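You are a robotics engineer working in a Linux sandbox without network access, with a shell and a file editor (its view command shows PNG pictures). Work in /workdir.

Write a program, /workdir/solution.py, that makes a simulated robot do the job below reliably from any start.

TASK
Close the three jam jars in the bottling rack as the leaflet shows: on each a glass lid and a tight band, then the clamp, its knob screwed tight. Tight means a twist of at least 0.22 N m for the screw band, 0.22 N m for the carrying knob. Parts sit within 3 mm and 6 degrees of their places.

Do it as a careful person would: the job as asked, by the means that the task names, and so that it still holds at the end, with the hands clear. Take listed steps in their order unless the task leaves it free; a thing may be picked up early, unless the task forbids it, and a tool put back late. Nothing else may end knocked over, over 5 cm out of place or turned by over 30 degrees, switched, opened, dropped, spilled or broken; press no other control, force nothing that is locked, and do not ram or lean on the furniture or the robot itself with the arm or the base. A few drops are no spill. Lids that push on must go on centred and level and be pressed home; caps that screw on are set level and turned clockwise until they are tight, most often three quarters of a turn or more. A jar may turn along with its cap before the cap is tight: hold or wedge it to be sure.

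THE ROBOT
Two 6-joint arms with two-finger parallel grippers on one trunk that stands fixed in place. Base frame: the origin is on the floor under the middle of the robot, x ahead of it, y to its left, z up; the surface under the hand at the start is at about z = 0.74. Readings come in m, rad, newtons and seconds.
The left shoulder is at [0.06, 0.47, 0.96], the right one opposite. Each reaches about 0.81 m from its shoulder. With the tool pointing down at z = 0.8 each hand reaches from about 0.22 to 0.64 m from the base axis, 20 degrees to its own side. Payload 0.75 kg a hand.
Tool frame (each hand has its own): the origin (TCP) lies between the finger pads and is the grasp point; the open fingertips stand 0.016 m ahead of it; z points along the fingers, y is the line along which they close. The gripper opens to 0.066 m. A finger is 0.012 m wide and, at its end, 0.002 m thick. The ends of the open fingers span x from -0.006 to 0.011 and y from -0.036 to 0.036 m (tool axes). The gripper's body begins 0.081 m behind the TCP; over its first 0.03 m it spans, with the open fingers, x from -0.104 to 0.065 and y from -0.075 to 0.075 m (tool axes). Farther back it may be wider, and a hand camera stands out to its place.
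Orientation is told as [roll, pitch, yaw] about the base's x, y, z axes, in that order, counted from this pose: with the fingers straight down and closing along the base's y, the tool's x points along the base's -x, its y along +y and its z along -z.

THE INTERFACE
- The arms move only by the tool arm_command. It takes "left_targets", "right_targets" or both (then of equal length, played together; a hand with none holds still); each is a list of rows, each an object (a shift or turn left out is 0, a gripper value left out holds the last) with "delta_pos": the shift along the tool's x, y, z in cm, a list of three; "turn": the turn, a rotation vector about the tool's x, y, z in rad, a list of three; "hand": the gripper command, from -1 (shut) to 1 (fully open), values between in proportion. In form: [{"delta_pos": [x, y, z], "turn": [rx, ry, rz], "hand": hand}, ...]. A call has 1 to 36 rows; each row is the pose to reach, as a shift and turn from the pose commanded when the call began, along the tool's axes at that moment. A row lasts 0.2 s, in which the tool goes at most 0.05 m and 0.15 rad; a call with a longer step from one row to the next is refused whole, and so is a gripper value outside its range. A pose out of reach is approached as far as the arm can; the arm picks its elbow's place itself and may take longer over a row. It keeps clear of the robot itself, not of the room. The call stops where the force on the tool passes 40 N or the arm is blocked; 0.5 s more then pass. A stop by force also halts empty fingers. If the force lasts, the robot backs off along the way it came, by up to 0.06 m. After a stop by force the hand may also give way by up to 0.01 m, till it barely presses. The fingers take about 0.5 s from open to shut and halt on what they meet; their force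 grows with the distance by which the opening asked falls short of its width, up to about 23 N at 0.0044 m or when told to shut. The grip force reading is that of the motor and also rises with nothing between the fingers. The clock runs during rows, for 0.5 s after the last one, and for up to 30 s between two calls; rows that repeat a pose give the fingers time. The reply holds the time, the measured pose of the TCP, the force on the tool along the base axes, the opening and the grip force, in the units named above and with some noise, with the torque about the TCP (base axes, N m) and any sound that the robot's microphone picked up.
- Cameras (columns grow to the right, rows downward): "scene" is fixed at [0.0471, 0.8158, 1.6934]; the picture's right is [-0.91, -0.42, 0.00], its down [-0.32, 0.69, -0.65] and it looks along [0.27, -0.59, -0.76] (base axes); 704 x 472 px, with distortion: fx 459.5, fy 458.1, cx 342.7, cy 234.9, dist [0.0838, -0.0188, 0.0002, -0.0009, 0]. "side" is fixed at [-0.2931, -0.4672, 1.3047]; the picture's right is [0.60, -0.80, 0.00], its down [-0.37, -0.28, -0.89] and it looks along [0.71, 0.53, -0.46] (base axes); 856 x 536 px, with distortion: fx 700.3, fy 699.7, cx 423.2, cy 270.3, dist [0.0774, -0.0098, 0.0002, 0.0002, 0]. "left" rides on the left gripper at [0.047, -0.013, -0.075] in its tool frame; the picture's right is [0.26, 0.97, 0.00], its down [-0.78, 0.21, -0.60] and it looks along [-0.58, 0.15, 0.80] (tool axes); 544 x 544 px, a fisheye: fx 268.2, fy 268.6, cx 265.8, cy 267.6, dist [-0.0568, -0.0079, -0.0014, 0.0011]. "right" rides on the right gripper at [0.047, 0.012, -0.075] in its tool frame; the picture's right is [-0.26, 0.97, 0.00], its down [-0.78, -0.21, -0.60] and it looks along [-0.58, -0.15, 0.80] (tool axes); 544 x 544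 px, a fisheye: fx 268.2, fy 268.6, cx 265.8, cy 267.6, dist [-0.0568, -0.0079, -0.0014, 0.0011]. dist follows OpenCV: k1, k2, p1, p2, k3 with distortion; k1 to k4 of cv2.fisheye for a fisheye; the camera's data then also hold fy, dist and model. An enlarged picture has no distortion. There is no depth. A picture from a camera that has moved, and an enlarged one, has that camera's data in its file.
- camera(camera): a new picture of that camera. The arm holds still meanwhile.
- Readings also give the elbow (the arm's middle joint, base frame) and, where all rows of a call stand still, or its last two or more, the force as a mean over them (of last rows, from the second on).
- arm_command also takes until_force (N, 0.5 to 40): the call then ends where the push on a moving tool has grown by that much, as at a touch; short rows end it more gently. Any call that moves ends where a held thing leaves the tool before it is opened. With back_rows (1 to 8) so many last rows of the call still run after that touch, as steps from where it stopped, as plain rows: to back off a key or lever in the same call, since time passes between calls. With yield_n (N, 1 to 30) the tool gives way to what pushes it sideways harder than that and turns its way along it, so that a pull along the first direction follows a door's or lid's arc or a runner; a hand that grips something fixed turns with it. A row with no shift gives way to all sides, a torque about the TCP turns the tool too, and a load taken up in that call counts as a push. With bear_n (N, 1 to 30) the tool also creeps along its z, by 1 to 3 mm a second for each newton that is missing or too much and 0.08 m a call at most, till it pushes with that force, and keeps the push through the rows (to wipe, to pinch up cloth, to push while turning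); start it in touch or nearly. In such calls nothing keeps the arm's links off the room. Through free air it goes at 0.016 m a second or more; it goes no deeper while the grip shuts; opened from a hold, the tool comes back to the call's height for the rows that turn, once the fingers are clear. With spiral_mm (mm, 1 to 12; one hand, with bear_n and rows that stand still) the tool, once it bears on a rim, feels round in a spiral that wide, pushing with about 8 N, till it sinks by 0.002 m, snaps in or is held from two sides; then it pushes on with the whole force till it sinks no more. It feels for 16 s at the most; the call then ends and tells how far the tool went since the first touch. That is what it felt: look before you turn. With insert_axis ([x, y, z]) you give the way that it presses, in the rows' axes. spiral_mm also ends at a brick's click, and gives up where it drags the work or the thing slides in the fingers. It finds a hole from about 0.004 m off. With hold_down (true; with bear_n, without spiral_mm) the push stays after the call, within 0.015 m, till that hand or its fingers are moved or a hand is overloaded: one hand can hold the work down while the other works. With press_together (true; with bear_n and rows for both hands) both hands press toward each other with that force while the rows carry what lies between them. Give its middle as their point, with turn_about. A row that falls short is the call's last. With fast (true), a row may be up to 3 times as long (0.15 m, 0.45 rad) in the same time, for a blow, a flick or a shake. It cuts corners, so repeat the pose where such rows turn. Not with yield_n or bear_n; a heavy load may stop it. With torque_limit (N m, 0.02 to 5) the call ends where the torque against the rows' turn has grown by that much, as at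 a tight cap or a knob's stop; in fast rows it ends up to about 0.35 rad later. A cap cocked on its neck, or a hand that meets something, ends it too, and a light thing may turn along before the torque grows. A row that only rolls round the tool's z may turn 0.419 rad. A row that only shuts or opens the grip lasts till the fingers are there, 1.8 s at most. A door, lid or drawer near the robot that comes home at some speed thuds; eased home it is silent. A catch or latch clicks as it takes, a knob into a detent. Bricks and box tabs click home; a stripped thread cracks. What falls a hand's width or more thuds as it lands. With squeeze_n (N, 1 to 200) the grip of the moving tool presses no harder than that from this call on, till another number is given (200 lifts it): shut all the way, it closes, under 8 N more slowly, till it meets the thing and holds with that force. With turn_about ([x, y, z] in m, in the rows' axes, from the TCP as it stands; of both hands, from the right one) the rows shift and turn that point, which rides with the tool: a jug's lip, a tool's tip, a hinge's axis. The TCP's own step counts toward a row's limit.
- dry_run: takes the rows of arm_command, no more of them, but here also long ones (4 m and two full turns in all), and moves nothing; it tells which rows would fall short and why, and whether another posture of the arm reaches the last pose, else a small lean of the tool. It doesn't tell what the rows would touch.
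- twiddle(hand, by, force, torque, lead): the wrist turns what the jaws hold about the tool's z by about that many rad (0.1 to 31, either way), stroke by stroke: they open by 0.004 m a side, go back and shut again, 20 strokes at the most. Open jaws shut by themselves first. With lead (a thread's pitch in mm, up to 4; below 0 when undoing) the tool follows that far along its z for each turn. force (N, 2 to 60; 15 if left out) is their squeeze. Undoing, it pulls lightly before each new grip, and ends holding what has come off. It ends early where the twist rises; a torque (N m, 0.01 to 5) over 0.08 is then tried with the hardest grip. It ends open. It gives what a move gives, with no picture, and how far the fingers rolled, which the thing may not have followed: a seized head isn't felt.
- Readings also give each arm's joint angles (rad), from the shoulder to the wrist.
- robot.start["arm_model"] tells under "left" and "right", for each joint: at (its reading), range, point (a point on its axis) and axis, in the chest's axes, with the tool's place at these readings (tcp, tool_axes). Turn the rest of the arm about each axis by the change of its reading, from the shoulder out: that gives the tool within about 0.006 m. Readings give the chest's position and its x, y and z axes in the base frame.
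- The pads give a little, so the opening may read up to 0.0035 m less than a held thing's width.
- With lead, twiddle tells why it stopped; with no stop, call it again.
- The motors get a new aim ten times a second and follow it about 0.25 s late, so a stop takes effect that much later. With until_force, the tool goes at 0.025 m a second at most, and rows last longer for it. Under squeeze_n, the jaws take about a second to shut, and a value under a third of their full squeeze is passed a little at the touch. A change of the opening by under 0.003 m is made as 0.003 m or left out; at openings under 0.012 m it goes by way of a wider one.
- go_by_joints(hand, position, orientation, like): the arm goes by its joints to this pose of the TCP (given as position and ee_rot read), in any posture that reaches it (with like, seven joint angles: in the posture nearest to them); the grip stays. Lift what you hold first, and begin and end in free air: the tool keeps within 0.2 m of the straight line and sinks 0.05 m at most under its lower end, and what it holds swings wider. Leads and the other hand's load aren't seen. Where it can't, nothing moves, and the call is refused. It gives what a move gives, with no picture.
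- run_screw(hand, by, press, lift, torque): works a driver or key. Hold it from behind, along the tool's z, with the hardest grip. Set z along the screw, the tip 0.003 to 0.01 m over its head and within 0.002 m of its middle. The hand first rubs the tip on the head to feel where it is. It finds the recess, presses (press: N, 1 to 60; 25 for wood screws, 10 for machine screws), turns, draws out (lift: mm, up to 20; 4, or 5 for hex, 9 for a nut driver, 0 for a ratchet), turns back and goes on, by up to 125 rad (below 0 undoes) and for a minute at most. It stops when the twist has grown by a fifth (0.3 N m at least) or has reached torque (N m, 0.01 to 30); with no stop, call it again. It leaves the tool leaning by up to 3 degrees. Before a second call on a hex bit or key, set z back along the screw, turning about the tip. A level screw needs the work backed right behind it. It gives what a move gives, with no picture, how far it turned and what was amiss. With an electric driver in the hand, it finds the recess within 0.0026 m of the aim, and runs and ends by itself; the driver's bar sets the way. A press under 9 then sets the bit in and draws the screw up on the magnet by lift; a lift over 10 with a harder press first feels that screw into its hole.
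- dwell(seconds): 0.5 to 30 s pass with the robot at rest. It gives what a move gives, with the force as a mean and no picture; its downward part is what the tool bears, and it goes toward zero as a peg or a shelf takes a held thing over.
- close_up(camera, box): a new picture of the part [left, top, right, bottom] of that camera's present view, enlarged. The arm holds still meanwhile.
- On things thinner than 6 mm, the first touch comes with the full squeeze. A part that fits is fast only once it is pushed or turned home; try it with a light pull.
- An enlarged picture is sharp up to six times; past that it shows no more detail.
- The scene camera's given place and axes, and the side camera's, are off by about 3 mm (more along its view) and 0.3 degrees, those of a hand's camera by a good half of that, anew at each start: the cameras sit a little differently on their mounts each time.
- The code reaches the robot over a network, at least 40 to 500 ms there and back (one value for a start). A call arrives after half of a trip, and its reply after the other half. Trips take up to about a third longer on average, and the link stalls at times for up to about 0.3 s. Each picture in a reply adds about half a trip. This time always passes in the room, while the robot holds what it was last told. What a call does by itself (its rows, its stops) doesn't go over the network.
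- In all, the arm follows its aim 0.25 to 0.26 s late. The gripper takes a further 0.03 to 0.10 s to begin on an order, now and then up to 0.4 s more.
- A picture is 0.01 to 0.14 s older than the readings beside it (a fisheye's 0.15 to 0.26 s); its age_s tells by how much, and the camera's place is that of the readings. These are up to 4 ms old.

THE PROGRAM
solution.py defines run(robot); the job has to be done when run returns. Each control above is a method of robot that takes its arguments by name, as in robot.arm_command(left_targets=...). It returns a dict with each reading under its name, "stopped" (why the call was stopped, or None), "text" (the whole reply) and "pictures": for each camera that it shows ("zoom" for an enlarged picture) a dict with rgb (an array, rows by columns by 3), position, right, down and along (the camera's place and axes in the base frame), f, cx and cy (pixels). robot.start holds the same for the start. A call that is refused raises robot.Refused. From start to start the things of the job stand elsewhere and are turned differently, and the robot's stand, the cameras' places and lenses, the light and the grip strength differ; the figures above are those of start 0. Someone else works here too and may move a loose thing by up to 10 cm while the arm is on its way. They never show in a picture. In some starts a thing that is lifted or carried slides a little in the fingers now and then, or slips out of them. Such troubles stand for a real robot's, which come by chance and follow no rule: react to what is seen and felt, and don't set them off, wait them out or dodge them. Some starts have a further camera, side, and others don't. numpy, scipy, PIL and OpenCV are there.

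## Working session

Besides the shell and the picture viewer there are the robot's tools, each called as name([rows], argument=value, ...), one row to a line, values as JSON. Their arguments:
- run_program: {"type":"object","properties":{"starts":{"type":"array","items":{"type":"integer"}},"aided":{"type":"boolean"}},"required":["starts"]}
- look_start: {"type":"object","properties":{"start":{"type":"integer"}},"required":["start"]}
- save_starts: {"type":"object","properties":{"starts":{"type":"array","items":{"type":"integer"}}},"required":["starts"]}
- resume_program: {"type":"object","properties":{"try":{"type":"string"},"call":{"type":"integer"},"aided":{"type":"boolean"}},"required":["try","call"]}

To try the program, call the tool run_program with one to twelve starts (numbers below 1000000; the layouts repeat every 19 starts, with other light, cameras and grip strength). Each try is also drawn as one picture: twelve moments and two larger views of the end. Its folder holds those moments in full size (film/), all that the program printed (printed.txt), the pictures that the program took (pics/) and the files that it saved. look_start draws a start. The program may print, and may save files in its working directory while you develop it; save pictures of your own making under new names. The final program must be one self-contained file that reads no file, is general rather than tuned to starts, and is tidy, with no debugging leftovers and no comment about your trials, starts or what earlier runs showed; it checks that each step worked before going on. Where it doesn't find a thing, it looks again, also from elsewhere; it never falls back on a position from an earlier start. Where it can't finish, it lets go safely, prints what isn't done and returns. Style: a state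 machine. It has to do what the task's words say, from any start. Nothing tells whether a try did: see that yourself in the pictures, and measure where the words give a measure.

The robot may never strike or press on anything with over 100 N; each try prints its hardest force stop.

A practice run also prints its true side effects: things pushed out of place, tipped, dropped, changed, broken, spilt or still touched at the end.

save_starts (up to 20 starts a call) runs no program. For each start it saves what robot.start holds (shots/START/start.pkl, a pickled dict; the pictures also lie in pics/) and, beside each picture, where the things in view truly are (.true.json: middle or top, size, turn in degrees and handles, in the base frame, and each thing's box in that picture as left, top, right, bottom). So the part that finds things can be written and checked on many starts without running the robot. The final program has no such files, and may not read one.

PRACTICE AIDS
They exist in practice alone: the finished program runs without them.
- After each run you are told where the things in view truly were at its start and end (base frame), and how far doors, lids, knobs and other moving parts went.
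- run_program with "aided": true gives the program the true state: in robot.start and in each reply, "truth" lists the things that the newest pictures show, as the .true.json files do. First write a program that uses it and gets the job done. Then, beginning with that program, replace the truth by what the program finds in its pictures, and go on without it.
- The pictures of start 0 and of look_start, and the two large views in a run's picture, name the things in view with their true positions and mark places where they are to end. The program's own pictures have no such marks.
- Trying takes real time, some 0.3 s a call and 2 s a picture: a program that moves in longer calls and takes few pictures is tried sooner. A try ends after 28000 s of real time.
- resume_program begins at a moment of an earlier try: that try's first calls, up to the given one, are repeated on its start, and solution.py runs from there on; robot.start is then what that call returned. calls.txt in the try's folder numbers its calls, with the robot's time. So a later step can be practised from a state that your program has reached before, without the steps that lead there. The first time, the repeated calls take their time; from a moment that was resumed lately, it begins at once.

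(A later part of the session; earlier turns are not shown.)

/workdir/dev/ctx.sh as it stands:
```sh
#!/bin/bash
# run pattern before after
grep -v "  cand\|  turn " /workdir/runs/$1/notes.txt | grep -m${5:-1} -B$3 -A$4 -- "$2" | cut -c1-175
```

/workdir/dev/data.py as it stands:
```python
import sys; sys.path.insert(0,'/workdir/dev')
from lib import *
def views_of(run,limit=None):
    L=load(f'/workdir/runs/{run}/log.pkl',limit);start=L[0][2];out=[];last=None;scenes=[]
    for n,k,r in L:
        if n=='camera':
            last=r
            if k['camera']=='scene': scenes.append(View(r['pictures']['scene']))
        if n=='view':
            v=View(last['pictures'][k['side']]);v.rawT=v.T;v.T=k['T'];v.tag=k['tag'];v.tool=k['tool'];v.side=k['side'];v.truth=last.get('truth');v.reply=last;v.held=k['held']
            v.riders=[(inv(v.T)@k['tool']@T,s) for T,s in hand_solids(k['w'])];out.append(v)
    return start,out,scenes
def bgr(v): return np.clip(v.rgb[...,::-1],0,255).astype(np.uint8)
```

run_program(starts=[394,381,392,391,396,397,398,393,387,385], aided=true)

```text
start 394: the program ran to its end; ended at 2030 s after 1027 calls; force stops 12, the hardest at 40 N; side effects: none; picture: runs/019_start394/film.png
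truly, at the start (base frame, m): plum jam jar middle [0.339, 0.302, 0.777], turned -90.0 degrees; glass lid middle [0.36, 0.399, 0.747], turned -12.0 degrees; plum jam jar middle [0.71, 0.221, 0.783], turned 91.0 degrees; glass lid middle [0.456, 0.419, 0.754], turned 178.0 degrees; plum jam jar middle [0.649, 0.359, 0.789], turned -120.0 degrees; glass lid middle [0.518, 0.315, 0.759], turned 126.0 degrees; three-armed clamp middle [0.645, -0.106, 0.76], turned -170.0 degrees; screw band middle [0.356, -0.089, 0.75], turned -142.0 degrees; screw band middle [0.43, -0.15, 0.762], turned -90.0 degrees; screw band middle [0.35, -0.192, 0.75], turned -131.0 degrees; carrying knob middle [0.5, -0.126, 0.769], turned 149.0 degrees; bottling rack middle [0.495, 0.1, 0.814], turned -90.0 degrees; preserving board middle [0.535, 0.1, 0.746], turned -90.0 degrees; gingerbread wall middle [0.535, 0.345, 0.564], turned -90.0 degrees; gingerbread gable middle [0.59, 0.345, 0.587], turned -90.0 degrees
truly, at the end (base frame, m): plum jam jar middle [0.475, 0.129, 0.799], turned -106.0 degrees; glass lid middle [0.475, 0.13, 0.837], turned -104.0 degrees; plum jam jar middle [0.447, 0.025, 0.799], turned 74.0 degrees; glass lid middle [0.447, 0.026, 0.837], turned -23.0 degrees; plum jam jar middle [0.551, 0.054, 0.799], turned -166.0 degrees; glass lid middle [0.551, 0.053, 0.837], turned 37.0 degrees; three-armed clamp middle [0.507, 0.064, 0.856], turned -105.0 degrees; screw band middle [0.447, 0.025, 0.836], turned 71.0 degrees; screw band middle [0.551, 0.054, 0.836], turned 117.0 degrees; screw band middle [0.475, 0.129, 0.836], turned -173.0 degrees; carrying knob middle [0.491, 0.069, 0.881], turned 141.0 degrees
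truly, parts that move: linen top drawer slides from 0 (shut) to 230 (open) mm: 0 at the start, 0 to 0 on the way, 0 at the end
approach: the jar lies otherwise than it seemed
approach: the lid is not where it was
grasp: the fingers do not get down to the band
carry: the knob has turned in the fingers
verify: the knob is not tight
twist: the fingers do not sit on the knob
engage: the rack is not where it was
the jars are closed and clamped

start 381: the program ran to its end; ended at 1430 s after 803 calls; force stops 0; side effects: none; picture: runs/019_start381/film.png
truly, at the start (base frame, m): plum jam jar middle [0.459, 0.258, 0.789], turned -129.0 degrees; glass lid middle [0.359, 0.154, 0.747], turned 55.0 degrees; plum jam jar middle [0.62, 0.165, 0.789], turned -90.0 degrees; glass lid middle [0.635, 0.327, 0.75], turned -147.0 degrees; plum jam jar middle [0.549, 0.252, 0.789], turned 135.0 degrees; glass lid middle [0.355, 0.296, 0.747], turned -129.0 degrees; three-armed clamp middle [0.618, -0.2, 0.76], turned -90.0 degrees; screw band middle [0.449, -0.151, 0.762], turned 9.0 degrees; screw band middle [0.333, -0.17, 0.75], turned -161.0 degrees; screw band middle [0.458, -0.319, 0.759], turned 16.0 degrees; carrying knob middle [0.371, -0.262, 0.757], turned 141.0 degrees; bottling rack middle [0.495, 0.0, 0.814], turned -90.0 degrees; preserving board middle [0.535, 0.0, 0.746], turned -90.0 degrees
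truly, at the end (base frame, m): plum jam jar middle [0.464, -0.053, 0.799], turned -153.0 degrees; glass lid middle [0.558, 0.0, 0.837], turned 40.0 degrees; plum jam jar middle [0.557, 0.0, 0.799], turned -33.0 degrees; glass lid middle [0.464, -0.053, 0.837], turned -9.0 degrees; plum jam jar middle [0.465, 0.054, 0.799], turned 87.0 degrees; glass lid middle [0.465, 0.055, 0.837], turned -179.0 degrees; three-armed clamp middle [0.511, 0.001, 0.856], turned -91.0 degrees; screw band middle [0.465, 0.054, 0.836], turned 93.0 degrees; screw band middle [0.464, -0.053, 0.836], turned 85.0 degrees; screw band middle [0.557, 0.0, 0.836], turned -95.0 degrees; carrying knob middle [0.495, 0.0, 0.881], turned 177.0 degrees
truly, parts that move: linen top drawer slides from 0 (shut) to 230 (open) mm: 0 at the start, 0 to 0 on the way, 0 at the end
approach: the lid lies otherwise than it seemed
approach: the lid is not where it was
the jars are closed and clamped

start 392: the program ran to its end; ended at 1432 s after 776 calls; force stops 6, the hardest at 40 N; side effects: none; picture: runs/019_start392/film.png
truly, at the start (base frame, m): plum jam jar middle [0.68, 0.299, 0.789], turned 101.0 degrees; glass lid middle [0.615, 0.203, 0.759], turned 14.0 degrees; plum jam jar middle [0.644, -0.139, 0.789], turned -161.0 degrees; glass lid middle [0.368, 0.277, 0.75], turned 101.0 degrees; plum jam jar middle [0.585, 0.277, 0.789], turned -10.0 degrees; glass lid middle [0.517, 0.192, 0.759], turned -156.0 degrees; three-armed clamp middle [0.627, -0.263, 0.76], turned 5.0 degrees; screw band middle [0.47, -0.309, 0.762], turned 109.0 degrees; screw band middle [0.356, -0.163, 0.75], turned -54.0 degrees; screw band middle [0.392, -0.322, 0.757], turned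 93.0 degrees; carrying knob middle [0.51, -0.23, 0.769], turned -39.0 degrees; bottling rack middle [0.495, 0.0, 0.814], turned -90.0 degrees; preserving board middle [0.535, 0.0, 0.746], turned -90.0 degrees
truly, at the end (base frame, m): plum jam jar middle [0.465, -0.053, 0.799], turned 87.0 degrees; glass lid middle [0.557, -0.001, 0.837], turned 69.0 degrees; plum jam jar middle [0.558, 0.0, 0.799], turned -153.0 degrees; glass lid middle [0.465, 0.053, 0.837], turned -147.0 degrees; plum jam jar middle [0.465, 0.054, 0.799], turned -32.0 degrees; glass lid middle [0.465, -0.054, 0.837], turned 172.0 degrees; three-armed clamp middle [0.489, -0.012, 0.856], turned 150.0 degrees; screw band middle [0.465, -0.053, 0.836], turned -70.0 degrees; screw band middle [0.558, 0.0, 0.836], turned 133.0 degrees; screw band middle [0.465, 0.054, 0.836], turned 26.0 degrees; carrying knob middle [0.496, 0.0, 0.881], turned 0.0 degrees
truly, parts that move: linen top drawer slides from 0 (shut) to 230 (open) mm: 0 at the start, 0 to 0 on the way, 0 at the end
the jars are closed and clamped

start 391: the program ran to its end; ended at 1354 s after 766 calls; force stops 6, the hardest at 40 N; side effects: none; picture: runs/019_start391/film.png
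truly, at the start (base frame, m): plum jam jar middle [0.52, 0.21, 0.789], turned -90.0 degrees; glass lid middle [0.399, -0.098, 0.759], turned 54.0 degrees; plum jam jar middle [0.649, 0.21, 0.789], turned 165.0 degrees; glass lid middle [0.368, 0.302, 0.75], turned 167.0 degrees; plum jam jar middle [0.636, 0.351, 0.789], turned -168.0 degrees; glass lid middle [0.437, 0.318, 0.759], turned 55.0 degrees; three-armed clamp middle [0.639, -0.189, 0.76], turned 108.0 degrees; screw band middle [0.332, -0.214, 0.75], turned 16.0 degrees; screw band middle [0.439, -0.251, 0.762], turned -165.0 degrees; screw band middle [0.515, -0.162, 0.762], turned 1.0 degrees; carrying knob middle [0.406, -0.17, 0.769], turned 98.0 degrees; bottling rack middle [0.495, 0.05, 0.814], turned -90.0 degrees; preserving board middle [0.535, 0.05, 0.746], turned -90.0 degrees
truly, at the end (base frame, m): plum jam jar middle [0.465, -0.004, 0.799], turned -33.0 degrees; glass lid middle [0.465, -0.004, 0.837], turned -2.0 degrees; plum jam jar middle [0.465, 0.103, 0.799], turned 88.0 degrees; glass lid middle [0.465, 0.103, 0.837], turned 60.0 degrees; plum jam jar middle [0.558, 0.049, 0.799], turned 148.0 degrees; glass lid middle [0.558, 0.048, 0.837], turned 117.0 degrees; three-armed clamp middle [0.488, 0.035, 0.856], turned 151.0 degrees; screw band middle [0.465, 0.103, 0.836], turned -146.0 degrees; screw band middle [0.558, 0.049, 0.836], turned -157.0 degrees; screw band middle [0.465, -0.004, 0.836], turned -126.0 degrees; carrying knob middle [0.496, 0.049, 0.881], turned 134.0 degrees
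truly, parts that move: linen top drawer slides from 0 (shut) to 230 (open) mm: 0 at the start, 0 to 0 on the way, 0 at the end; linen second drawer slides from 0 (shut) to 230 (open) mm: 0 at the start, 0 to 0 on the way, 0 at the end
the jars are closed and clamped

start 396: the program ran to its end; ended at 1283 s after 804 calls; force stops 9, the hardest at 40 N; side effects: none; picture: runs/019_start396/film.png
truly, at the start (base frame, m): plum jam jar middle [0.342, 0.281, 0.777], turned 76.0 degrees; glass lid middle [0.352, 0.115, 0.747], turned 68.0 degrees; plum jam jar middle [0.626, 0.188, 0.789], turned -103.0 degrees; glass lid middle [0.416, 0.318, 0.755], turned 178.0 degrees; plum jam jar middle [0.444, 0.226, 0.789], turned 87.0 degrees; glass lid middle [0.61, 0.321, 0.754], turned -8.0 degrees; three-armed clamp middle [0.636, -0.265, 0.76], turned -81.0 degrees; screw band middle [0.473, -0.145, 0.762], turned -164.0 degrees; screw band middle [0.35, -0.251, 0.75], turned -131.0 degrees; screw band middle [0.451, -0.259, 0.762], turned -58.0 degrees; carrying knob middle [0.355, -0.182, 0.757], turned 88.0 degrees; bottling rack middle [0.495, 0.0, 0.814], turned -90.0 degrees; preserving board middle [0.535, 0.0, 0.746], turned -90.0 degrees
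truly, at the end (base frame, m): plum jam jar middle [0.464, -0.053, 0.799], turned 28.0 degrees; glass lid middle [0.465, 0.055, 0.837], turned 13.0 degrees; plum jam jar middle [0.557, 0.0, 0.799], turned -33.0 degrees; glass lid middle [0.557, 0.0, 0.837], turned 75.0 degrees; plum jam jar middle [0.464, 0.054, 0.799], turned 29.0 degrees; glass lid middle [0.464, -0.054, 0.837], turned -115.0 degrees; three-armed clamp middle [0.487, 0.014, 0.856], turned 29.0 degrees; screw band middle [0.557, 0.0, 0.836], turned -90.0 degrees; screw band middle [0.464, -0.053, 0.836], turned 59.0 degrees; screw band middle [0.464, 0.054, 0.836], turned 125.0 degrees; carrying knob middle [0.495, 0.0, 0.881], turned 123.0 degrees
carry: the clamp has turned in the fingers
the jars are closed and clamped

start 397: the program ran to its end; ended at 1436 s after 717 calls; force stops 3, the hardest at 40 N; side effects: none; picture: runs/019_start397/film.png
truly, at the start (base frame, m): plum jam jar middle [0.356, 0.357, 0.777], turned -144.0 degrees; glass lid middle [0.452, 0.427, 0.75], turned 107.0 degrees; plum jam jar middle [0.681, 0.226, 0.789], turned 90.0 degrees; glass lid middle [0.441, 0.302, 0.759], turned -88.0 degrees; plum jam jar middle [0.622, 0.355, 0.789], turned -33.0 degrees; glass lid middle [0.53, 0.268, 0.759], turned -45.0 degrees; three-armed clamp middle [0.618, -0.1, 0.76], turned -90.0 degrees; screw band middle [0.358, -0.194, 0.75], turned -71.0 degrees; screw band middle [0.491, -0.197, 0.762], turned 82.0 degrees; screw band middle [0.355, -0.101, 0.75], turned 7.0 degrees; carrying knob middle [0.471, -0.119, 0.769], turned -40.0 degrees; bottling rack middle [0.495, 0.1, 0.814], turned -90.0 degrees; preserving board middle [0.535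, 0.1, 0.746], turned -90.0 degrees
truly, at the end (base frame, m): plum jam jar middle [0.465, 0.153, 0.799], turned -93.0 degrees; glass lid middle [0.464, 0.046, 0.837], turned -21.0 degrees; plum jam jar middle [0.464, 0.046, 0.799], turned 147.0 degrees; glass lid middle [0.465, 0.153, 0.837], turned -71.0 degrees; plum jam jar middle [0.557, 0.099, 0.799], turned -33.0 degrees; glass lid middle [0.558, 0.1, 0.837], turned -112.0 degrees; three-armed clamp middle [0.487, 0.112, 0.856], turned 30.0 degrees; screw band middle [0.464, 0.046, 0.836], turned 147.0 degrees; screw band middle [0.465, 0.153, 0.836], turned 143.0 degrees; screw band middle [0.557, 0.099, 0.836], turned 166.0 degrees; carrying knob middle [0.495, 0.1, 0.881], turned 42.0 degrees
truly, parts that move: linen top drawer slides from 0 (shut) to 230 (open) mm: 0 at the start, 0 to 0 on the way, 0 at the end
the jars are closed and clamped

start 398: the program ran to its end; ended at 1329 s after 784 calls; force stops 0; side effects: none; picture: runs/019_start398/film.png
truly, at the start (base frame, m): plum jam jar middle [0.355, 0.236, 0.777], turned -87.0 degrees; glass lid middle [0.693, 0.249, 0.755], turned -144.0 degrees; plum jam jar middle [0.661, 0.149, 0.789], turned -105.0 degrees; glass lid middle [0.36, 0.095, 0.747], turned -20.0 degrees; plum jam jar middle [0.445, 0.244, 0.789], turned -81.0 degrees; glass lid middle [0.54, 0.163, 0.759], turned -6.0 degrees; three-armed clamp middle [0.618, -0.25, 0.76], turned -90.0 degrees; screw band middle [0.43, -0.21, 0.762], turned -90.0 degrees; screw band middle [0.5, -0.24, 0.762], turned -178.0 degrees; screw band middle [0.397, -0.366, 0.757], turned 98.0 degrees; carrying knob middle [0.508, -0.306, 0.769], turned -19.0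 degrees; bottling rack middle [0.495, -0.05, 0.814], turned -90.0 degrees; preserving board middle [0.535, -0.05, 0.746], turned -90.0 degrees
truly, at the end (base frame, m): plum jam jar middle [0.463, 0.003, 0.799], turned -152.0 degrees; glass lid middle [0.462, -0.104, 0.837], turned -168.0 degrees; plum jam jar middle [0.463, -0.104, 0.799], turned 147.0 degrees; glass lid middle [0.556, -0.051, 0.837], turned -32.0 degrees; plum jam jar middle [0.556, -0.051, 0.799], turned -151.0 degrees; glass lid middle [0.463, 0.003, 0.837], turned -43.0 degrees; three-armed clamp middle [0.508, -0.051, 0.856], turned -91.0 degrees; screw band middle [0.463, -0.104, 0.836], turned 54.0 degrees; screw band middle [0.463, 0.003, 0.836], turned 119.0 degrees; screw band middle [0.556, -0.051, 0.836], turned 39.0 degrees; carrying knob middle [0.494, -0.051, 0.881], turned -1.0 degrees
truly, parts that move: linen top drawer slides from 0 (shut) to 230 (open) mm: 0 at the start, 0 to 0 on the way, 0 at the end
grasp: the clamp has slipped out of the fingers
the jars are closed and clamped

start 393: the program ran to its end; ended at 1413 s after 763 calls; force stops 3, the hardest at 40 N; side effects: none; picture: runs/019_start393/film.png
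truly, at the start (base frame, m): plum jam jar middle [0.4, 0.244, 0.789], turned 93.0 degrees; glass lid middle [0.455, 0.421, 0.753], turned 1.0 degrees; plum jam jar middle [0.343, 0.361, 0.777], turned 165.0 degrees; glass lid middle [0.457, 0.315, 0.759], turned 54.0 degrees; plum jam jar middle [0.742, 0.224, 0.765], turned 21.0 degrees; glass lid middle [0.586, 0.265, 0.759], turned -110.0 degrees; three-armed clamp middle [0.64, -0.147, 0.76], turned 45.0 degrees; screw band middle [0.333, -0.08, 0.75], turned -107.0 degrees; screw band middle [0.369, -0.184, 0.757], turned 142.0 degrees; screw band middle [0.507, -0.148, 0.762], turned 112.0 degrees; carrying knob middle [0.428, -0.044, 0.769], turned -91.0 degrees; bottling rack middle [0.495, 0.1, 0.814], turned -90.0 degrees; preserving board middle [0.535, 0.1, 0.746], turned -90.0 degrees
truly, at the end (base frame, m): plum jam jar middle [0.557, 0.1, 0.799], turned 147.0 degrees; glass lid middle [0.464, 0.046, 0.837], turned -170.0 degrees; plum jam jar middle [0.465, 0.153, 0.799], turned -153.0 degrees; glass lid middle [0.464, 0.154, 0.837], turned 59.0 degrees; plum jam jar middle [0.464, 0.046, 0.799], turned -152.0 degrees; glass lid middle [0.558, 0.099, 0.837], turned -161.0 degrees; three-armed clamp middle [0.51, 0.1, 0.856], turned -90.0 degrees; screw band middle [0.557, 0.1, 0.836], turned 98.0 degrees; screw band middle [0.464, 0.046, 0.836], turned -170.0 degrees; screw band middle [0.465, 0.153, 0.836], turned 54.0 degrees; carrying knob middle [0.495, 0.1, 0.881], turned -129.0 degrees
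approach: the jar is not where it was
lower: the jar does not go down on its seat
the jars are closed and clamped

start 387: the program ran to its end; ended at 1672 s after 823 calls; force stops 6, the hardest at 40 N; side effects: none; picture: runs/019_start387/film.png
truly, at the start (base frame, m): plum jam jar middle [0.46, 0.265, 0.789], turned 73.0 degrees; glass lid middle [0.494, 0.369, 0.759], turned -11.0 degrees; plum jam jar middle [0.313, 0.285, 0.765], turned 173.0 degrees; glass lid middle [0.572, 0.384, 0.759], turned -115.0 degrees; plum jam jar middle [0.65, 0.193, 0.789], turned -10.0 degrees; glass lid middle [0.652, 0.269, 0.759], turned 105.0 degrees; three-armed clamp middle [0.618, -0.1, 0.76], turned -90.0 degrees; screw band middle [0.371, -0.123, 0.758], turned 170.0 degrees; screw band middle [0.436, -0.219, 0.759], turned 99.0 degrees; screw band middle [0.516, -0.22, 0.759], turned 137.0 degrees; carrying knob middle [0.357, -0.019, 0.757], turned -172.0 degrees; bottling rack middle [0.495, 0.1, 0.814], turned -90.0 degrees; preserving board middle [0.535, 0.1, 0.746], turned -90.0 degrees
truly, at the end (base frame, m): plum jam jar middle [0.555, 0.098, 0.799], turned 26.0 degrees; glass lid middle [0.465, 0.155, 0.837], turned -19.0 degrees; plum jam jar middle [0.461, 0.047, 0.799], turned -155.0 degrees; glass lid middle [0.555, 0.098, 0.837], turned -83.0 degrees; plum jam jar middle [0.464, 0.155, 0.799], turned 26.0 degrees; glass lid middle [0.46, 0.048, 0.837], turned 30.0 degrees; three-armed clamp middle [0.486, 0.114, 0.856], turned 29.0 degrees; screw band middle [0.555, 0.098, 0.836], turned 53.0 degrees; screw band middle [0.464, 0.155, 0.836], turned 115.0 degrees; screw band middle [0.461, 0.047, 0.836], turned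 67.0 degrees; carrying knob middle [0.494, 0.1, 0.881], turned 72.0 degrees
truly, parts that move: linen top drawer slides from 0 (shut) to 230 (open) mm: 0 at the start, 0 to 0 on the way, 0 at the end
approach: the jar is not where it was
inspect: the jar sits badly
lower: the knob does not go down on its seat
the jars are closed and clamped

start 385: the program ran to its end; ended at 1491 s after 766 calls; force stops 0; side effects: none; picture: runs/019_start385/film.png
truly, at the start (base frame, m): plum jam jar middle [0.35, 0.303, 0.781], turned 143.0 degrees; glass lid middle [0.462, 0.421, 0.754], turned 141.0 degrees; plum jam jar middle [0.725, 0.223, 0.781], turned 92.0 degrees; glass lid middle [0.692, 0.384, 0.755], turned -115.0 degrees; plum jam jar middle [0.59, 0.389, 0.789], turned 104.0 degrees; glass lid middle [0.368, 0.412, 0.75], turned -42.0 degrees; three-armed clamp middle [0.594, -0.112, 0.76], turned -66.0 degrees; screw band middle [0.464, -0.219, 0.759], turned -163.0 degrees; screw band middle [0.455, -0.134, 0.762], turned 68.0 degrees; screw band middle [0.34, -0.062, 0.75], turned -39.0 degrees; carrying knob middle [0.386, -0.227, 0.757], turned 155.0 degrees; bottling rack middle [0.495, 0.1, 0.814], turned -90.0 degrees; preserving board middle [0.535, 0.1, 0.746], turned -90.0 degrees; pointed tree half middle [0.39, -0.168, 0.579], turned -90.0 degrees
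truly, at the end (base frame, m): plum jam jar middle [0.464, 0.046, 0.799], turned -153.0 degrees; glass lid middle [0.556, 0.1, 0.837], turned 22.0 degrees; plum jam jar middle [0.464, 0.154, 0.799], turned 27.0 degrees; glass lid middle [0.465, 0.154, 0.837], turned 163.0 degrees; plum jam jar middle [0.557, 0.1, 0.799], turned 147.0 degrees; glass lid middle [0.463, 0.046, 0.837], turned -74.0 degrees; three-armed clamp middle [0.487, 0.087, 0.856], turned 150.0 degrees; screw band middle [0.464, 0.154, 0.836], turned -161.0 degrees; screw band middle [0.464, 0.046, 0.836], turned -52.0 degrees; screw band middle [0.557, 0.1, 0.836], turned 131.0 degrees; carrying knob middle [0.495, 0.1, 0.881], turned 47.0 degrees
carry: the lid has slipped out of the fingers
the jars are closed and clamped
```

```bash
cd /workdir; grep -h "^board" runs/019_*/notes.txt | cut -c1-130 | head -12; grep -n "SETBACK\|^ENGAGE\|route" runs/019_start394/notes.txt | tail -14 | cut -c1-150
```

```text
board(532 7.2 746) t0 rack(492 7.0 814) t0
board shifted board(532 -12.8 746) t0
board(532 -7.1 746) t0 <err(-3.2 -7.1 0.0) t0 y-0.3> rack(492 -6.5 814) t0 <err(-2.8 -6.5 0.0) t0 y-0.6>
board(532 -6.4 746) t0 <err(-3.0 -6.4 0.0) t0 y-0.4> rack(493 -5.4 814) t0 <err(-2.4 -5.4 0.0) t0 y-0.6>
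board(532 112 746) t0 rack(492 109 814) t0
board shifted board(532 152 746) t0
board(530 100 746) t0 <err(-4.9 0.2 0.0) t0 y-0.1> rack(490 101 814) t0 <err(-4.7 0.7 0.0) t0 y-0.1>
board(531 100 746) t0 <err(-4.0 0.2 0.0) t0 y-0.2> rack(493 101 814) t0 <err(-2.5 1.1 0.0) t0 y-0.1>
board(542 116 746) t0 rack(503 110 814) t0
board shifted board(542 156 746) t0
board(540 104 746) t0 <err(5.1 3.6 0.0) t0 y-0.0> rack(500 105 814) t0 <err(4.7 5.0 0.0) t0 y-0.0>
board(538 104 746) t0 <err(3.5 4.0 0.0) t0 y0.4> rack(498 104 814) t0 <err(2.8 3.7 0.0) t0 y0.4>
582: route band(352 -82 750) t0 <err(1.7 -0.1 -0.1) t0> 0.62 right h7 lean24 (460 55 832)
622:ENGAGE t=1033 #556
675: route clamp(635 -80 761) t0 <err(-1.9 3.6 0.8) t0 y0.8> 1.99 right h8 lean36 (300 108 740)
699: route clamp(302 111 748) t0 <err(-2.1 -1.9 0.0) t0 y1.0> 0.07 left h8 lean6 (490 108 848)
735: route knob(493 -117 769) t0 <err(-1.7 1.9 0.4) t0> 1.29 right h21 lean0 (300 8.2 740)
766: route knob(300 8.0 757) t0 <err(-0.8 -2.8 0.0) t0> 0.08 left h21 lean6 (490 108 871)
795:!!! SETBACK the knob has turned in the fingers
820:ENGAGE t=1366 #743
949:!!! SETBACK the knob is not tight
952:ENGAGE t=1681 #888
964:!!! SETBACK the fingers do not sit on the knob
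967:ENGAGE t=1728 #909
971:!!! SETBACK the rack is not where it was
977:ENGAGE t=1749 #922
```

```bash
cd /workdir && n=$(grep -n "route knob" runs/019_start394/notes.txt | head -1 | cut -d: -f1); tail -n +$n runs/019_start394/notes.txt | grep -v "^ look\|^TWIST" | cut -c1-165 | head -100
```

```text
 route knob(493 -117 769) t0 <err(-1.7 1.9 0.4) t0> 1.29 right h21 lean0 (300 8.2 740)
APPROACH t=1264 #687
  measure n68 q0.80 x3.4 (4.5 -0.9 -0.2 -9.4 8.2 4.3) knob(498 -118 769) t1 <err(2.8 1.0 0.2) t0>
GRASP t=1279 #691
  settle (0.5 1.1 0.0) #694
  down (0.1 0.8 1.2) (3.8 2.8 4.3)
  settle (-0.3 1.1 -0.2) #697
  shut 34.20 (-0.0 1.2 -0.1) knob(498 -118 769) t0 <err(2.8 -1.0 0.2) t0>
  measure n58 q0.73 x3.0 (-0.6 1.5 0.4 -4.3 40 10.2) knob(497 -116 796) t3 <err(2.5 1.8 0.3) t0>
CARRY t=1291 #700
  place cost 0.00 (300 8.2 740)
  measure n55 q0.59 x1.6 (-0.1 0.1 -2.2 -4.5 0.3 21) knob(300 8.7 937) t0 <err(-0.3 -1.0 1.4) t2>
  measure n45 q0.50 x2.0 (1.9 2.6 -3.0 -89 46 57) knob(304 13.3 938) t43 <err(3.7 3.5 2.0) t2>
  measure n41 q0.48 x1.3 (1.5 2.1 -3.0 -42 -22 36) knob(303 12.2 937) t31 <err(2.8 2.5 1.2) t2>
  measure n56 q0.59 x2.1 (-0.1 -0.1 -3.2 -146 119 48) knob(301 9.4 937) t6 <err(0.4 -0.4 0.7) t2>
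  measure n56 q0.61 x0.4 (0.0 0.1 -2.5 -5.6 1.5 41) knob(300 8.8 937) t0 <err(-0.2 -1.0 1.2) t2>
  measure n56 q0.61 x3.6 (0.9 0.9 -2.7 194 -190 36) knob(301 8.8 937) t0 <err(-0.2 -1.0 1.1) t2>
  measure n59 q0.53 x12.9 (1.6 1.7 -3.2 381 -382 52) knob(301 8.8 937) t1 <err(-0.2 -0.9 1.1) t2>
  measure n64 q0.18 x5.5 (5.9 4.6 -2.8 -31 -19.1 48) knob(304 11.2 938) t48 <err(3.5 1.4 2.1) t2>
ALIGN t=1296 #702
  measure n55 q0.71 x0.1 (0.1 0.0 -0.2 -3.9 3.0 11.0) knob(301 8.0 774) t0 <err(-0.3 -1.8 0.1) t2>
LOWER t=1304 #706
  down (-0.6 -0.2 0.8) (3.3 4.5 8.6)
  measure n64 q0.67 x0.1 (-0.0 -0.0 -0.0 -3.5 15.7 5.3) knob(300 8.0 758) t1 <err(0.2 -1.8 0.8) t2>
  down (-0.0 -0.2 0.8) (3.3 4.5 8.6)
CHOOSE t=1312 #712
 route knob(300 8.0 757) t0 <err(-0.8 -2.8 0.0) t0> 0.08 left h21 lean6 (490 108 871)
APPROACH t=1312 #712
  measure n65 q0.71 x0.5 (0.9 1.1 0.0 8.6 30 13.1) knob(301 9.1 757) t2 <err(0.1 -1.7 0.0) t0>
GRASP t=1326 #716
  settle (0.1 0.4 -0.1) #718
  down (0.2 0.3 1.5) (-1.2 1.1 4.8)
  settle (0.2 0.6 -0.0) #720
  shut 34.60 (0.3 0.7 -0.6) knob(301 9.1 757) t0 <err(0.1 -1.7 0.0) t0>
  measure n62 q0.44 x0.1 (-0.2 -0.1 0.2 2.4 -0.7 6.3) knob(302 8.9 789) t0 <err(1.0 -0.8 -0.2) t1>
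  measure n52 q0.33 x0.9 (1.8 -0.7 2.0 37 80 -0.2) knob(307 7.6 792) t43 <err(5.8 -2.2 2.9) t1>
  measure n42 q0.33 x0.5 (1.7 -0.9 0.2 1.3 -13.0 7.8) knob(306 7.6 789) t33 <err(4.9 -2.2 0.4) t1>
  measure n47 q0.39 x0.5 (-0.2 0.1 0.0 47 71 28) knob(303 8.8 789) t12 <err(2.0 -1.0 -0.2) t1>
  measure n62 q0.44 x0.0 (-0.3 -0.0 0.4 3.2 -0.8 17.9) knob(302 9.0 789) t0 <err(0.9 -0.8 -0.0) t1>
  measure n62 q0.44 x3.2 (0.8 -0.3 0.1 -59 -269 19.5) knob(302 9.0 789) t0 <err(0.9 -0.8 -0.1) t1>
  measure n68 q0.29 x8.2 (1.2 -0.6 7.5 -134 -300 -35) knob(301 9.0 797) t14 <err(0.3 -0.8 7.7) t1>
  measure n78 q0.21 x10.6 (1.7 -0.2 11.0 -132 -204 1.4) knob(301 9.5 801) t35 <err(-0.0 -0.2 11.9) t1>
CARRY t=1335 #723
  place cost 0.02 (490 108 871)
  measure n56 q0.39 x0.9 (-0.1 0.2 -0.2 7.8 3.9 -37) knob(491 109 939) t1 <err(0.0 1.3 0.1) t0>
  measure n63 q0.51 x2.2 (1.6 -2.4 -0.1 122 -62 -152) knob(495 104 941) t45 <err(3.9 -3.4 1.5) t0>
  measure n42 q0.44 x1.8 (0.6 -1.3 -2.1 130 3.0 -144) knob(493 106 938) t26 <err(2.2 -1.7 -1.1) t0>
  measure n52 q0.69 x4.6 (-0.8 0.7 -1.0 213 181 -204) knob(491 109 938) t0 <err(0.1 1.0 -0.5) t0>
  measure n53 q0.71 x1.3 (0.0 -0.1 -0.9 -3.4 9.8 -212) knob(491 109 938) t1 <err(0.1 1.0 -0.6) t0>
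  measure n52 q0.69 x4.4 (0.8 -0.9 -1.0 -214 -165 -207) knob(491 109 938) t1 <err(0.1 1.0 -0.5) t0>
  measure n64 q0.43 x6.9 (4.6 -4.4 -5.2 -134 -212 28) knob(494 106 935) t18 <err(3.2 -1.8 -4.3) t0>
  measure n63 q0.38 x12.0 (6.6 -5.0 -5.4 -319 -136 -103) knob(495 106 935) t30 <err(4.6 -1.8 -3.7) t0>
!!! SETBACK the knob has turned in the fingers
RECOVER t=1341 #725
CARRY t=1341 #725
  place cost 0.02 (490 108 871)
  measure n53 q0.67 x0.1 (-0.1 -0.0 0.2 1.8 -8.3 -9.4) knob(489 108 940) t0 <err(0.0 0.8 0.7) t1>
ALIGN t=1347 #727
   resync #729
  measure n54 q0.62 x0.0 (0.1 0.1 -0.1 -4.2 4.9 0.1) knob(491 108 909) t0 <err(0.3 1.0 -0.2) t0>
   resync #732
  settle (-0.4 0.3 -0.4) #735
  measure n54 q0.64 x0.0 (-0.0 -0.0 -0.0 -3.7 2.0 2.6) knob(490 108 898) t0 <err(0.2 1.4 0.2) t0>
  hover (-0.2 0.4 10.2)
LOWER t=1357 #736
  down (-0.5 -0.3 -0.1) (2.9 -1.0 10.5)
  measure n54 q0.63 x0.0 (0.1 0.0 -0.0 -2.2 -4.4 -0.8) knob(490 108 888) t0 <err(0.4 0.8 0.0) t0>
  down (-0.1 -0.0 0.0) (2.9 -1.0 10.5)
INSPECT t=1366 #742
  measure n60 q0.60 x0.3 (-0.4 0.4 0.3 1.0 23 3.3) knob(490 108 888) t1 <err(0.1 1.2 0.3) t0>
  seated (-0.8 0.4 0.3) 1.34 0.19
CHOOSE t=1366 #743
ENGAGE t=1366 #743
 stroke left 0.00 141.00 27.00
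  measure n78 q0.72 x0.2 (-0.4 0.1 0.5 -3.7 -3.7 -9.8) knob(490 108 888) t0 <err(0.1 1.0 0.5) t0>
 ## 746 arm_command stopped in row 4 (left hand): the force on the tool passed its limit at 40 N (the readings are from after the stop); the commanded pose is now th
   resync #747
  settle (1.1 0.0 0.7) #748
   resync #749
   resync #751
  measure n64 q0.68 x0.1 (0.0 -0.2 -0.1 -7.6 -3.9 4.8) knob(490 107 888) t0 <err(0.2 0.6 0.2) t0>
  settle (0.0 0.3 -2.2) #753
 ## 755 arm_command stopped in row 5 (left hand): the force on the tool passed its limit at 40 N (the readings are from after the stop); the commanded pose is now th
  turn 1: 13 w34.1 Mz -0.03 -0.15 lag 0.0 (3.2 -1.5 -0.4) (-0.5 -0.0 -1.8) knob(490 107 888) t0 <err(0.3 0.6 0.2) t0>
   resync #756
 ## 757 arm_command stopped in row 12 (left hand): the force on the tool passed its limit at 40 N (the readings are from after the stop); the commanded pose is now t
  turn 1: 72 w34.1 Mz -0.04 -0.08 lag 0.0 (-0.3 0.6 -1.0) (-0.6 0.1 -1.8) knob(490 107 888) t0 <err(0.3 0.6 -0.0) t0>
   resync #758
 ## 759 arm_command stopped in row 7 (left hand): the force on the tool passed its limit at 40 N (the readings are from after the stop); the commanded pose is now th
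  turn 1: 114 w34.1 Mz 0.04 0.07 lag 0.0 (4.0 -3.2 6.7) (-0.6 0.4 -1.7) knob(490 107 888) t0 <err(0.3 0.6 -0.2) t0>
   resync #761
  settle (-0.2 0.3 -0.8) #764
  turn 2: 228 w34.1 Mz 0.06 0.05 lag 0.4 (9.8 -8.0 -0.6) (-0.7 0.3 -0.6) knob(490 107 887) t0 <err(0.3 0.6 0.4) t0>
  settle (-0.1 -0.4 -0.9) #768
  turn 3: 342 w34.1 Mz 0.03 -0.01 lag 0.2 (-15.5 11.9 -16.7) (-1.2 0.4 -0.7) knob(490 107 887) t0 <err(0.3 0.6 0.0) t0>
   resync #772
  measure n68 q0.69 x0.5 (-0.3 -0.1 0.1 -20 7.0 6.2) knob(489 107 887) t1 <err(-0.2 0.7 0.1) t0>
  settle (-0.3 0.6 -2.1) #775
  turn 4: 456 w34.2 Mz 0.06 0.02 lag 0.2 (7.7 -4.8 -8.9) (0.2 0.1 -1.8) knob(490 107 887) t0 <err(-0.2 0.6 -0.3) t0>
  settle (-0.4 -0.4 -0.2) #780
```

```bash
cd /workdir && sed -n 850,1010p runs/019_start394/notes.txt | grep -v "^TWIST\|resync\|settle" | cut -c1-150 | sed 's/arm_command stopped in.*/STOP/' | tail -n 92
```

```text
 look #774 (0.0 -0.0 0.0 0.1 -0.8 0.2)  rack n482 q0.48 x1 board n80 q0.71 x0
  measure n68 q0.69 x0.5 (-0.3 -0.1 0.1 -20 7.0 6.2) knob(489 107 887) t1 <err(-0.2 0.7 0.1) t0>
  turn 4: 456 w34.2 Mz 0.06 0.02 lag 0.2 (7.7 -4.8 -8.9) (0.2 0.1 -1.8) knob(490 107 887) t0 <err(-0.2 0.6 -0.3) t0>
  turn 5: 570 w34.2 Mz 0.07 0.03 lag 0.3 (-22 17.1 -0.9) (-0.2 0.4 -0.5) knob(490 107 886) t0 <err(-0.2 0.6 0.3) t0>
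 ## 787 STOP
  turn 6: 575 w34.2 Mz -0.03 -0.08 lag 0.0 (-26 22 -3.1) (0.3 0.3 -2.2) knob(490 107 886) t0 <err(-0.2 0.6 0.3) t0>
  turn 6: 684 w34.2 Mz 0.06 0.02 lag 0.3 (-13.7 12.4 0.7) (0.3 0.2 -2.2) knob(490 107 886) t0 <err(-0.2 0.6 -0.1) t0>
 look #792 (-0.0 0.0 0.1 0.3 -0.2 -0.1)  rack n481 q0.48 x0 board n80 q0.73 x0
  measure n64 q0.67 x0.3 (0.3 0.4 -0.2 -3.8 -7.5 26) knob(490 108 886) t0 <err(0.2 0.8 -0.3) t0>
  turn 7: 798 w34.2 Mz 0.07 0.02 lag 0.2 (-4.5 5.3 2.0) (-0.2 0.1 -0.2) knob(490 107 885) t0 <err(0.1 0.6 0.4) t0>
  turn 8: 912 w34.2 Mz 0.05 -0.01 lag 0.3 (-23 20 -19.3) (-0.9 0.4 -0.0) knob(490 107 885) t0 <err(0.1 0.6 -0.0) t0>
 ## 803 STOP
  turn 9: 1014 w34.4 Mz -0.06 -0.11 lag 0.0 (-11.3 9.9 -5.0) (0.6 0.2 0.4) knob(490 107 885) t0 <err(0.1 0.6 -0.4) t0>
  turn 9: 1026 w34.4 Mz 0.05 0.00 lag 0.2 (-26 22 -1.4) (0.6 -0.1 0.4) knob(490 107 885) t0 <err(0.1 0.6 -0.4) t0>
 look #808 (-0.0 -0.0 0.1 0.1 0.1 -0.0)  rack n490 q0.49 x0 board n84 q0.71 x0
  measure n67 q0.63 x1.2 (-0.3 -0.5 0.5 -25 18.3 68) knob(490 107 885) t2 <err(-0.1 0.2 0.1) t0>
  turn 10: 1140 w34.4 Mz 0.06 0.01 lag 0.4 (15.9 -13.6 8.1) (-0.7 1.0 -1.9) knob(490 107 885) t0 <err(-0.1 0.1 0.5) t0>
 ## 815 STOP
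  turn 11: 1165 w34.6 Mz -0.05 -0.10 lag 0.0 (-22 20 -2.5) (-0.3 0.7 -2.2) knob(490 107 884) t0 <err(-0.1 0.1 0.4) t0>
  turn 11: 1254 w34.6 Mz 0.06 0.01 lag 0.3 (23 -19.4 10.7) (-0.1 0.9 -2.4) knob(490 107 884) t0 <err(-0.1 0.1 0.1) t0>
 ## 822 STOP
  turn 12: 1258 w34.6 Mz -0.06 -0.11 lag 0.0 (-1.8 2.1 -0.4) (-0.2 0.0 1.4) knob(490 107 884) t0 <err(-0.1 0.1 0.1) t0>
  turn 12: 1368 w34.6 Mz 0.05 0.00 lag 0.4 (-27 24 -0.9) (-0.6 0.7 1.5) knob(490 107 884) t0 <err(-0.1 0.1 0.7) t0>
 look #827 (0.0 0.0 0.0 0.0 -0.2 -0.1)  rack n489 q0.49 x0 board n80 q0.72 x0
  measure n68 q0.60 x1.0 (0.6 0.4 0.1 -6.1 -22 95) knob(490 107 884) t1 <err(0.4 0.5 0.8) t0>
  turn 13: 1482 w34.6 Mz 0.08 0.03 lag 0.4 (-8.8 7.5 0.2) (-1.1 0.8 0.4) knob(490 107 883) t0 <err(0.4 0.3 0.4) t0>
  turn 14: 1596 w34.6 Mz 0.07 0.02 lag 0.3 (-26 24 -0.1) (-0.9 0.6 -0.3) knob(490 107 883) t0 <err(0.4 0.3 -0.0) t0>
  turn 15: 1710 w34.6 Mz 0.10 0.05 lag 0.5 (27 -24 5.6) (-0.7 0.6 -0.8) knob(490 107 883) t0 <err(0.4 0.3 0.6) t0>
 look #840 (-0.1 0.1 0.2 0.5 0.5 -0.1)  rack n484 q0.48 x1 board n79 q0.72 x2
  measure n60 q0.66 x0.8 (-0.4 0.4 -0.4 -10.3 -2.9 155) knob(490 107 882) t1 <err(0.4 0.3 0.2) t0>
  turn 16: 1824 w34.6 Mz 0.04 -0.01 lag 0.2 (4.1 -4.3 7.5) (-1.7 1.1 -0.6) knob(490 107 882) t0 <err(0.6 0.1 -0.1) t0>
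  turn 17: 1938 w34.6 Mz 0.09 0.04 lag 0.1 (16.4 -16.9 8.7) (-2.0 1.2 -0.3) knob(490 107 882) t0 <err(0.6 0.1 0.6) t0>
  turn 18: 2052 w34.6 Mz 0.09 0.03 lag 0.1 (11.5 -9.5 5.1) (-1.3 1.0 -0.9) knob(490 107 881) t0 <err(0.6 0.1 0.2) t0>
 look #856 (0.1 -0.1 -0.2 0.0 -0.5 0.3)  rack n486 q0.48 x1 board n79 q0.71 x1
  measure n68 q0.63 x1.1 (0.1 0.1 0.3 -8.6 -22 195) knob(490 107 881) t1 <err(0.4 0.7 0.4) t0>
 ## 858 STOP
  turn 19: 2055 w34.6 Mz -0.08 -0.14 lag 0.0 (-1.7 1.9 -0.3) (-0.4 -1.1 -0.4) knob(490 107 881) t0 <err(0.6 0.6 0.3) t0>
  turn 19: 2090 w34.6 Mz 0.07 0.02 lag 0.3 (-27 23 -1.4) (-1.1 -1.2 -0.7) knob(490 107 881) t0 <err(0.6 0.6 0.2) t0>
  turn 19: 2104 w34.6 Mz 0.03 -0.03 lag 0.2 (-2.1 0.4 -5.5) (-1.5 -1.1 -0.6) knob(490 107 881) t0 <err(0.6 0.6 0.2) t0>
 ## 863 STOP
  turn 19: 2118 w34.6 Mz -0.07 -0.12 lag 0.0 (-18.9 16.4 -1.9) (-2.0 -0.5 -0.4) knob(490 107 881) t0 <err(0.6 0.6 0.1) t0>
  turn 19: 2132 w34.6 Mz 0.07 0.02 lag 0.3 (-3.7 1.3 4.2) (-1.9 -0.1 -0.7) knob(490 107 881) t0 <err(0.6 0.6 0.1) t0>
  turn 19: 2146 w34.6 Mz 0.06 0.00 lag 0.2 (-4.3 2.6 2.3) (-1.9 0.1 -0.5) knob(490 107 881) t0 <err(0.6 0.6 0.0) t0>
  turn 19: 2160 w34.6 Mz 0.08 0.02 lag 0.1 (-21 16.4 -0.4) (-2.0 0.4 -0.7) knob(490 107 881) t0 <err(0.6 0.6 -0.0) t0>
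  turn 19: 2166 w34.6 Mz 0.15 0.09 lag 0.1 (26 -25 3.6) (-2.0 0.5 -0.7) knob(490 107 881) t0 <err(0.6 0.6 -0.1) t0>
  turn 20: 2180 w34.6 Mz 0.18 0.12 lag 0.9 (-1.6 -1.5 -4.3) (-0.5 -1.2 0.6) knob(490 107 881) t0 <err(0.6 0.6 -0.1) t0>
  turn 20: 2194 w34.6 Mz 0.53 0.47 lag 1.9 (11.1 -12.4 -0.7) (-0.8 -1.3 0.4) knob(490 107 881) t0 <err(0.6 0.6 -0.2) t0>
  turn 20: 2199 w34.6 Mz 0.72 0.66 lag 2.5 (9.6 -10.8 0.3) (-0.9 -1.2 0.4) knob(490 107 881) t0 <err(0.6 0.6 -0.2) t0>
  turn 21: 2204 w34.2 Mz 0.80 0.74 lag 2.9 (-5.3 4.9 0.3) (-0.4 0.3 1.6) knob(490 107 881) t0 <err(0.6 0.6 -0.2) t0>
  turn 21: 2209 w34.2 Mz 0.93 0.87 lag 3.0 (6.2 -6.1 0.4) (-0.5 0.2 1.7) knob(490 107 881) t0 <err(0.6 0.6 -0.2) t0>
VERIFY t=1670 #881
 look #884 (0.0 -0.1 -2.0 -0.5 0.3 0.2)  rack n510 q0.46 x21 board n89 q0.68 x4
  measure n59 q0.30 x2.4 (-1.4 -0.2 0.2 -25 -25 -15.4) knob(489 107 881) t2 <err(-0.2 0.5 0.0) t0>
  height None
!!! SETBACK the knob is not tight
RECOVER t=1673 #884
CHOOSE t=1681 #888
ENGAGE t=1681 #888
 stroke left 0.00 -36.00 -138.00
 look #891 (0.1 0.2 2.0 -0.9 0.7 -0.3)  rack n418 q0.52 x1 board n53 q0.69 x0
  measure n78 q0.66 x2.2 (-0.3 0.5 -0.0 8.7 2.5 335) knob(491 108 881) t1 <err(0.8 1.0 -0.2) t0>
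 look #895 (0.2 -0.0 -0.1 0.3 -0.5 -0.3)  rack n356 q0.48 x0 board n87 q0.71 x0
  measure n72 q0.72 x4.3 (-0.2 0.7 0.3 40 11.6 -386) knob(490 108 881) t2 <err(0.4 1.6 0.0) t0>
  turn 1: 102 w25.0 Mz 0.22 0.10 lag 0.2 (5.8 -9.8 -1.5) (-3.3 -5.5 0.7) knob(490 109 881) t0 <err(18.5 6.7 -0.4) t0>
!!! SETBACK the fingers do not sit on the knob
RECOVER t=1722 #905
CHOOSE t=1728 #909
ENGAGE t=1728 #909
 stroke left 0.00 144.00 54.00
 look #911 (-0.2 -0.0 -0.2 -0.1 0.5 0.3)  rack n495 q0.05 x1 board n107 q0.03 x0
 look #912 (-0.0 -0.0 -0.0 -0.0 0.0 0.0)  rack n494 q0.05 x0 board n107 q0.06 x3
!!! SETBACK the rack is not where it was
RECOVER t=1733 #912
LOCATE t=1742 #916
rack 0.47
board(548 78 746) t0 rack(490 74 814) t0
CHOOSE t=1749 #922
ENGAGE t=1749 #922
 stroke left 24.00 60.00 -72.00
 look #924 (0.0 -0.1 0.1 -1.6 -0.4 -1.0)  rack n544 q0.50 x1 board n68 q0.67 x4
  measure n80 q0.42 x0.8 (0.2 -0.5 -0.5 -0.7 23 34) knob(487 77 880) t1 <err(1.5 0.2 -1.0) t0>
 look #929 (-0.1 0.1 -0.3 2.9 1.3 -0.2)  rack n480 q0.53 x1 board n75 q0.74 x3
  measure n81 q0.46 x1.9 (-1.5 0.2 0.8 -11.4 6.0 -0.2) knob(486 77 881) t1 <err(0.0 0.3 0.1) t0>
  turn 1: 234 w34.4 Mz 0.92 0.80 lag 3.0 (-28 16.7 -1.4) (-0.4 -1.4 0.2) knob(486 77 880) t0 <err(-0.4 1.1 -0.7) t0>
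  turn 2: 366 w34.4 Mz 0.93 0.81 lag 2.9 (-27 15.8 0.0) (0.0 -0.7 0.8) knob(486 77 880) t0 <err(-0.4 1.1 -1.2) t0>
  turn 3: 498 w34.2 Mz 0.96 0.84 lag 3.0 (-28 17.4 -0.2) (0.1 -1.2 0.5) knob(486 77 879) t0 <err(-0.4 1.1 -1.6) t0>
 look #945 (-0.0 -0.1 -0.0 -1.5 -0.4 -0.2)  rack n468 q0.53 x2 board n76 q0.75 x2
  measure n82 q0.63 x2.3 (0.0 -0.3 1.5 7.2 32 218) knob(487 77 881) t2 <err(-0.2 1.5 -0.1) t0>
  turn 4: 630 w34.2 Mz 1.08 0.96 lag 3.3 (-28 17.2 -0.9) (1.2 0.9 -0.0) knob(486 77 880) t0 <err(-0.6 1.6 -1.2) t0>
  turn 5: 762 w34.2 Mz 1.00 0.88 lag 3.3 (-25 16.9 -0.4) (1.4 1.5 0.8) knob(486 77 879) t0 <err(-0.6 1.6 -1.6) t0>
  turn 6: 894 w34.2 Mz 0.92 0.80 lag 2.8 (-27 16.2 0.1) (0.8 0.1 0.5) knob(486 77 879) t0 <err(-0.6 1.6 -2.1) t0>
```

```bash
cd /workdir && grep -l -i "crack" runs/*/notes.txt; grep -h " ## " runs/01[479]*/notes.txt | grep -v "passed its limit" | cut -d' ' -f4- | cut -c1-110 | sed 's/[0-9.]\+/N/g' | sort | uniq -c | sort -rn | head; bash dev/ctx.sh 019_start385 "slipped out" 9 8;  bash dev/ctx.sh 019_start398 "slipped out" 6 8; cat dev/truth.py
```

```text
      4 arm_command right hand out of reach, approached as far as the arm can: row N (row N: joint N at its end (N i
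      2 arm_command stopped in row N (right hand): the held thing left the tool; the commanded pose is now the measure
      2 arm_command stopped in row N (left hand): the held thing left the tool; the commanded pose is now the measured
      1 go_by_joints stopped (left hand): the held thing left the tool; the commanded pose is now the measured one
      1 arm_command right hand out of reach, approached as far as the arm can: row N (row N: joint N at its end (N is 
      1 arm_command left hand out of reach, approached as far as the arm can: row N (row N: the arm is stretched; shor
  settle (-2.0 0.3 -3.9) #209
  down (0.1 1.5 -1.1) (10.5 -0.9 3.1)
  settle (0.2 -0.3 0.9) #213
  shut 40.60 (0.3 -1.1 1.1) lid(691 382 755) t41 <err(0.8 -2.1 0.3) t41>
 look #216 (-0.6 -0.2 -0.6 0.0 0.6 -1.0)  rack n0 q0.00 x0 board n35 q0.67 x6
  measure n111 q0.38 x0.0 (0.3 0.1 -0.2 -0.9 -0.7 0.8) lid(690 381 780) t41 <err(1.4 -3.1 -1.2) t41>
CARRY t=436 #216
  place cost 0.72 (462 153 830)
 ## 217 arm_command stopped in row 1 (left hand): the held thing left the tool; the commanded pose is now the measured one
!!! SETBACK the lid has slipped out of the fingers
RECOVER t=438 #217
   resync #220
CHOOSE t=445 #222
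SEARCH t=445 #222
 look #224 (0.3 0.1 0.0 -0.6 0.2 0.0)  rack n59 q0.39 x0 board n62 q0.70 x2
 look #226 (0.1 -0.0 0.2 -0.7 -0.0 0.1)  rack n93 q0.35 x1 board n80 q0.69 x0
 look #228 (0.1 0.3 0.0 1.4 -0.2 -0.8)  rack n0 q0.00 x0 board n65 q0.73 x0
CHOOSE t=458 #228
GRASP t=940 #584
  settle (1.4 0.6 0.4) #587
  down (1.4 -0.2 1.0) (4.3 2.0 5.4)
  settle (-0.0 -0.0 1.2) #591
  shut 23.60 (1.4 0.7 1.4) clamp(603 -244 760) t0 <err(1.1 -0.3 -0.2) t0 y-5.6>
 ## 593 arm_command stopped in row 5 (right hand): the held thing left the tool; the commanded pose is now the measured one
!!! SETBACK the clamp has slipped out of the fingers
RECOVER t=952 #593
   resync #596
CHOOSE t=958 #598
SEARCH t=958 #598
 look #600 (-0.3 -0.1 0.2 0.5 1.4 2.0)  rack n692 q0.55 x1 board n175 q0.73 x2
 look #602 (-0.4 0.0 -0.2 -0.7 -0.4 0.2)  rack n361 q0.44 x3 board n85 q0.73 x2
 look #604 (0.4 0.1 -0.2 -0.2 -1.3 -0.8)  rack n95 q0.45 x0 board n85 q0.76 x2
CHOOSE t=974 #604
"""run name from to : truth of a thing at each call"""
from data import *
r,name,a,b=sys.argv[1:5]
L=load(f'/workdir/runs/{r}/log.pkl');i=0
for n,k,rep in L[1:]:
    if rep:
        i+=1
        if int(a)<=i<=int(b) and not isinstance(rep,str):
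            print(i,n,[(np.round(np.array(t['centre'])*1e3,1).tolist(),t['yaw'],t['tilt']) for t in rep.get('truth',[]) if any(x in t['name'] for x in name.split(','))],rep.get('left_gripper_width'),rep.get('right_gripper_width'))
```

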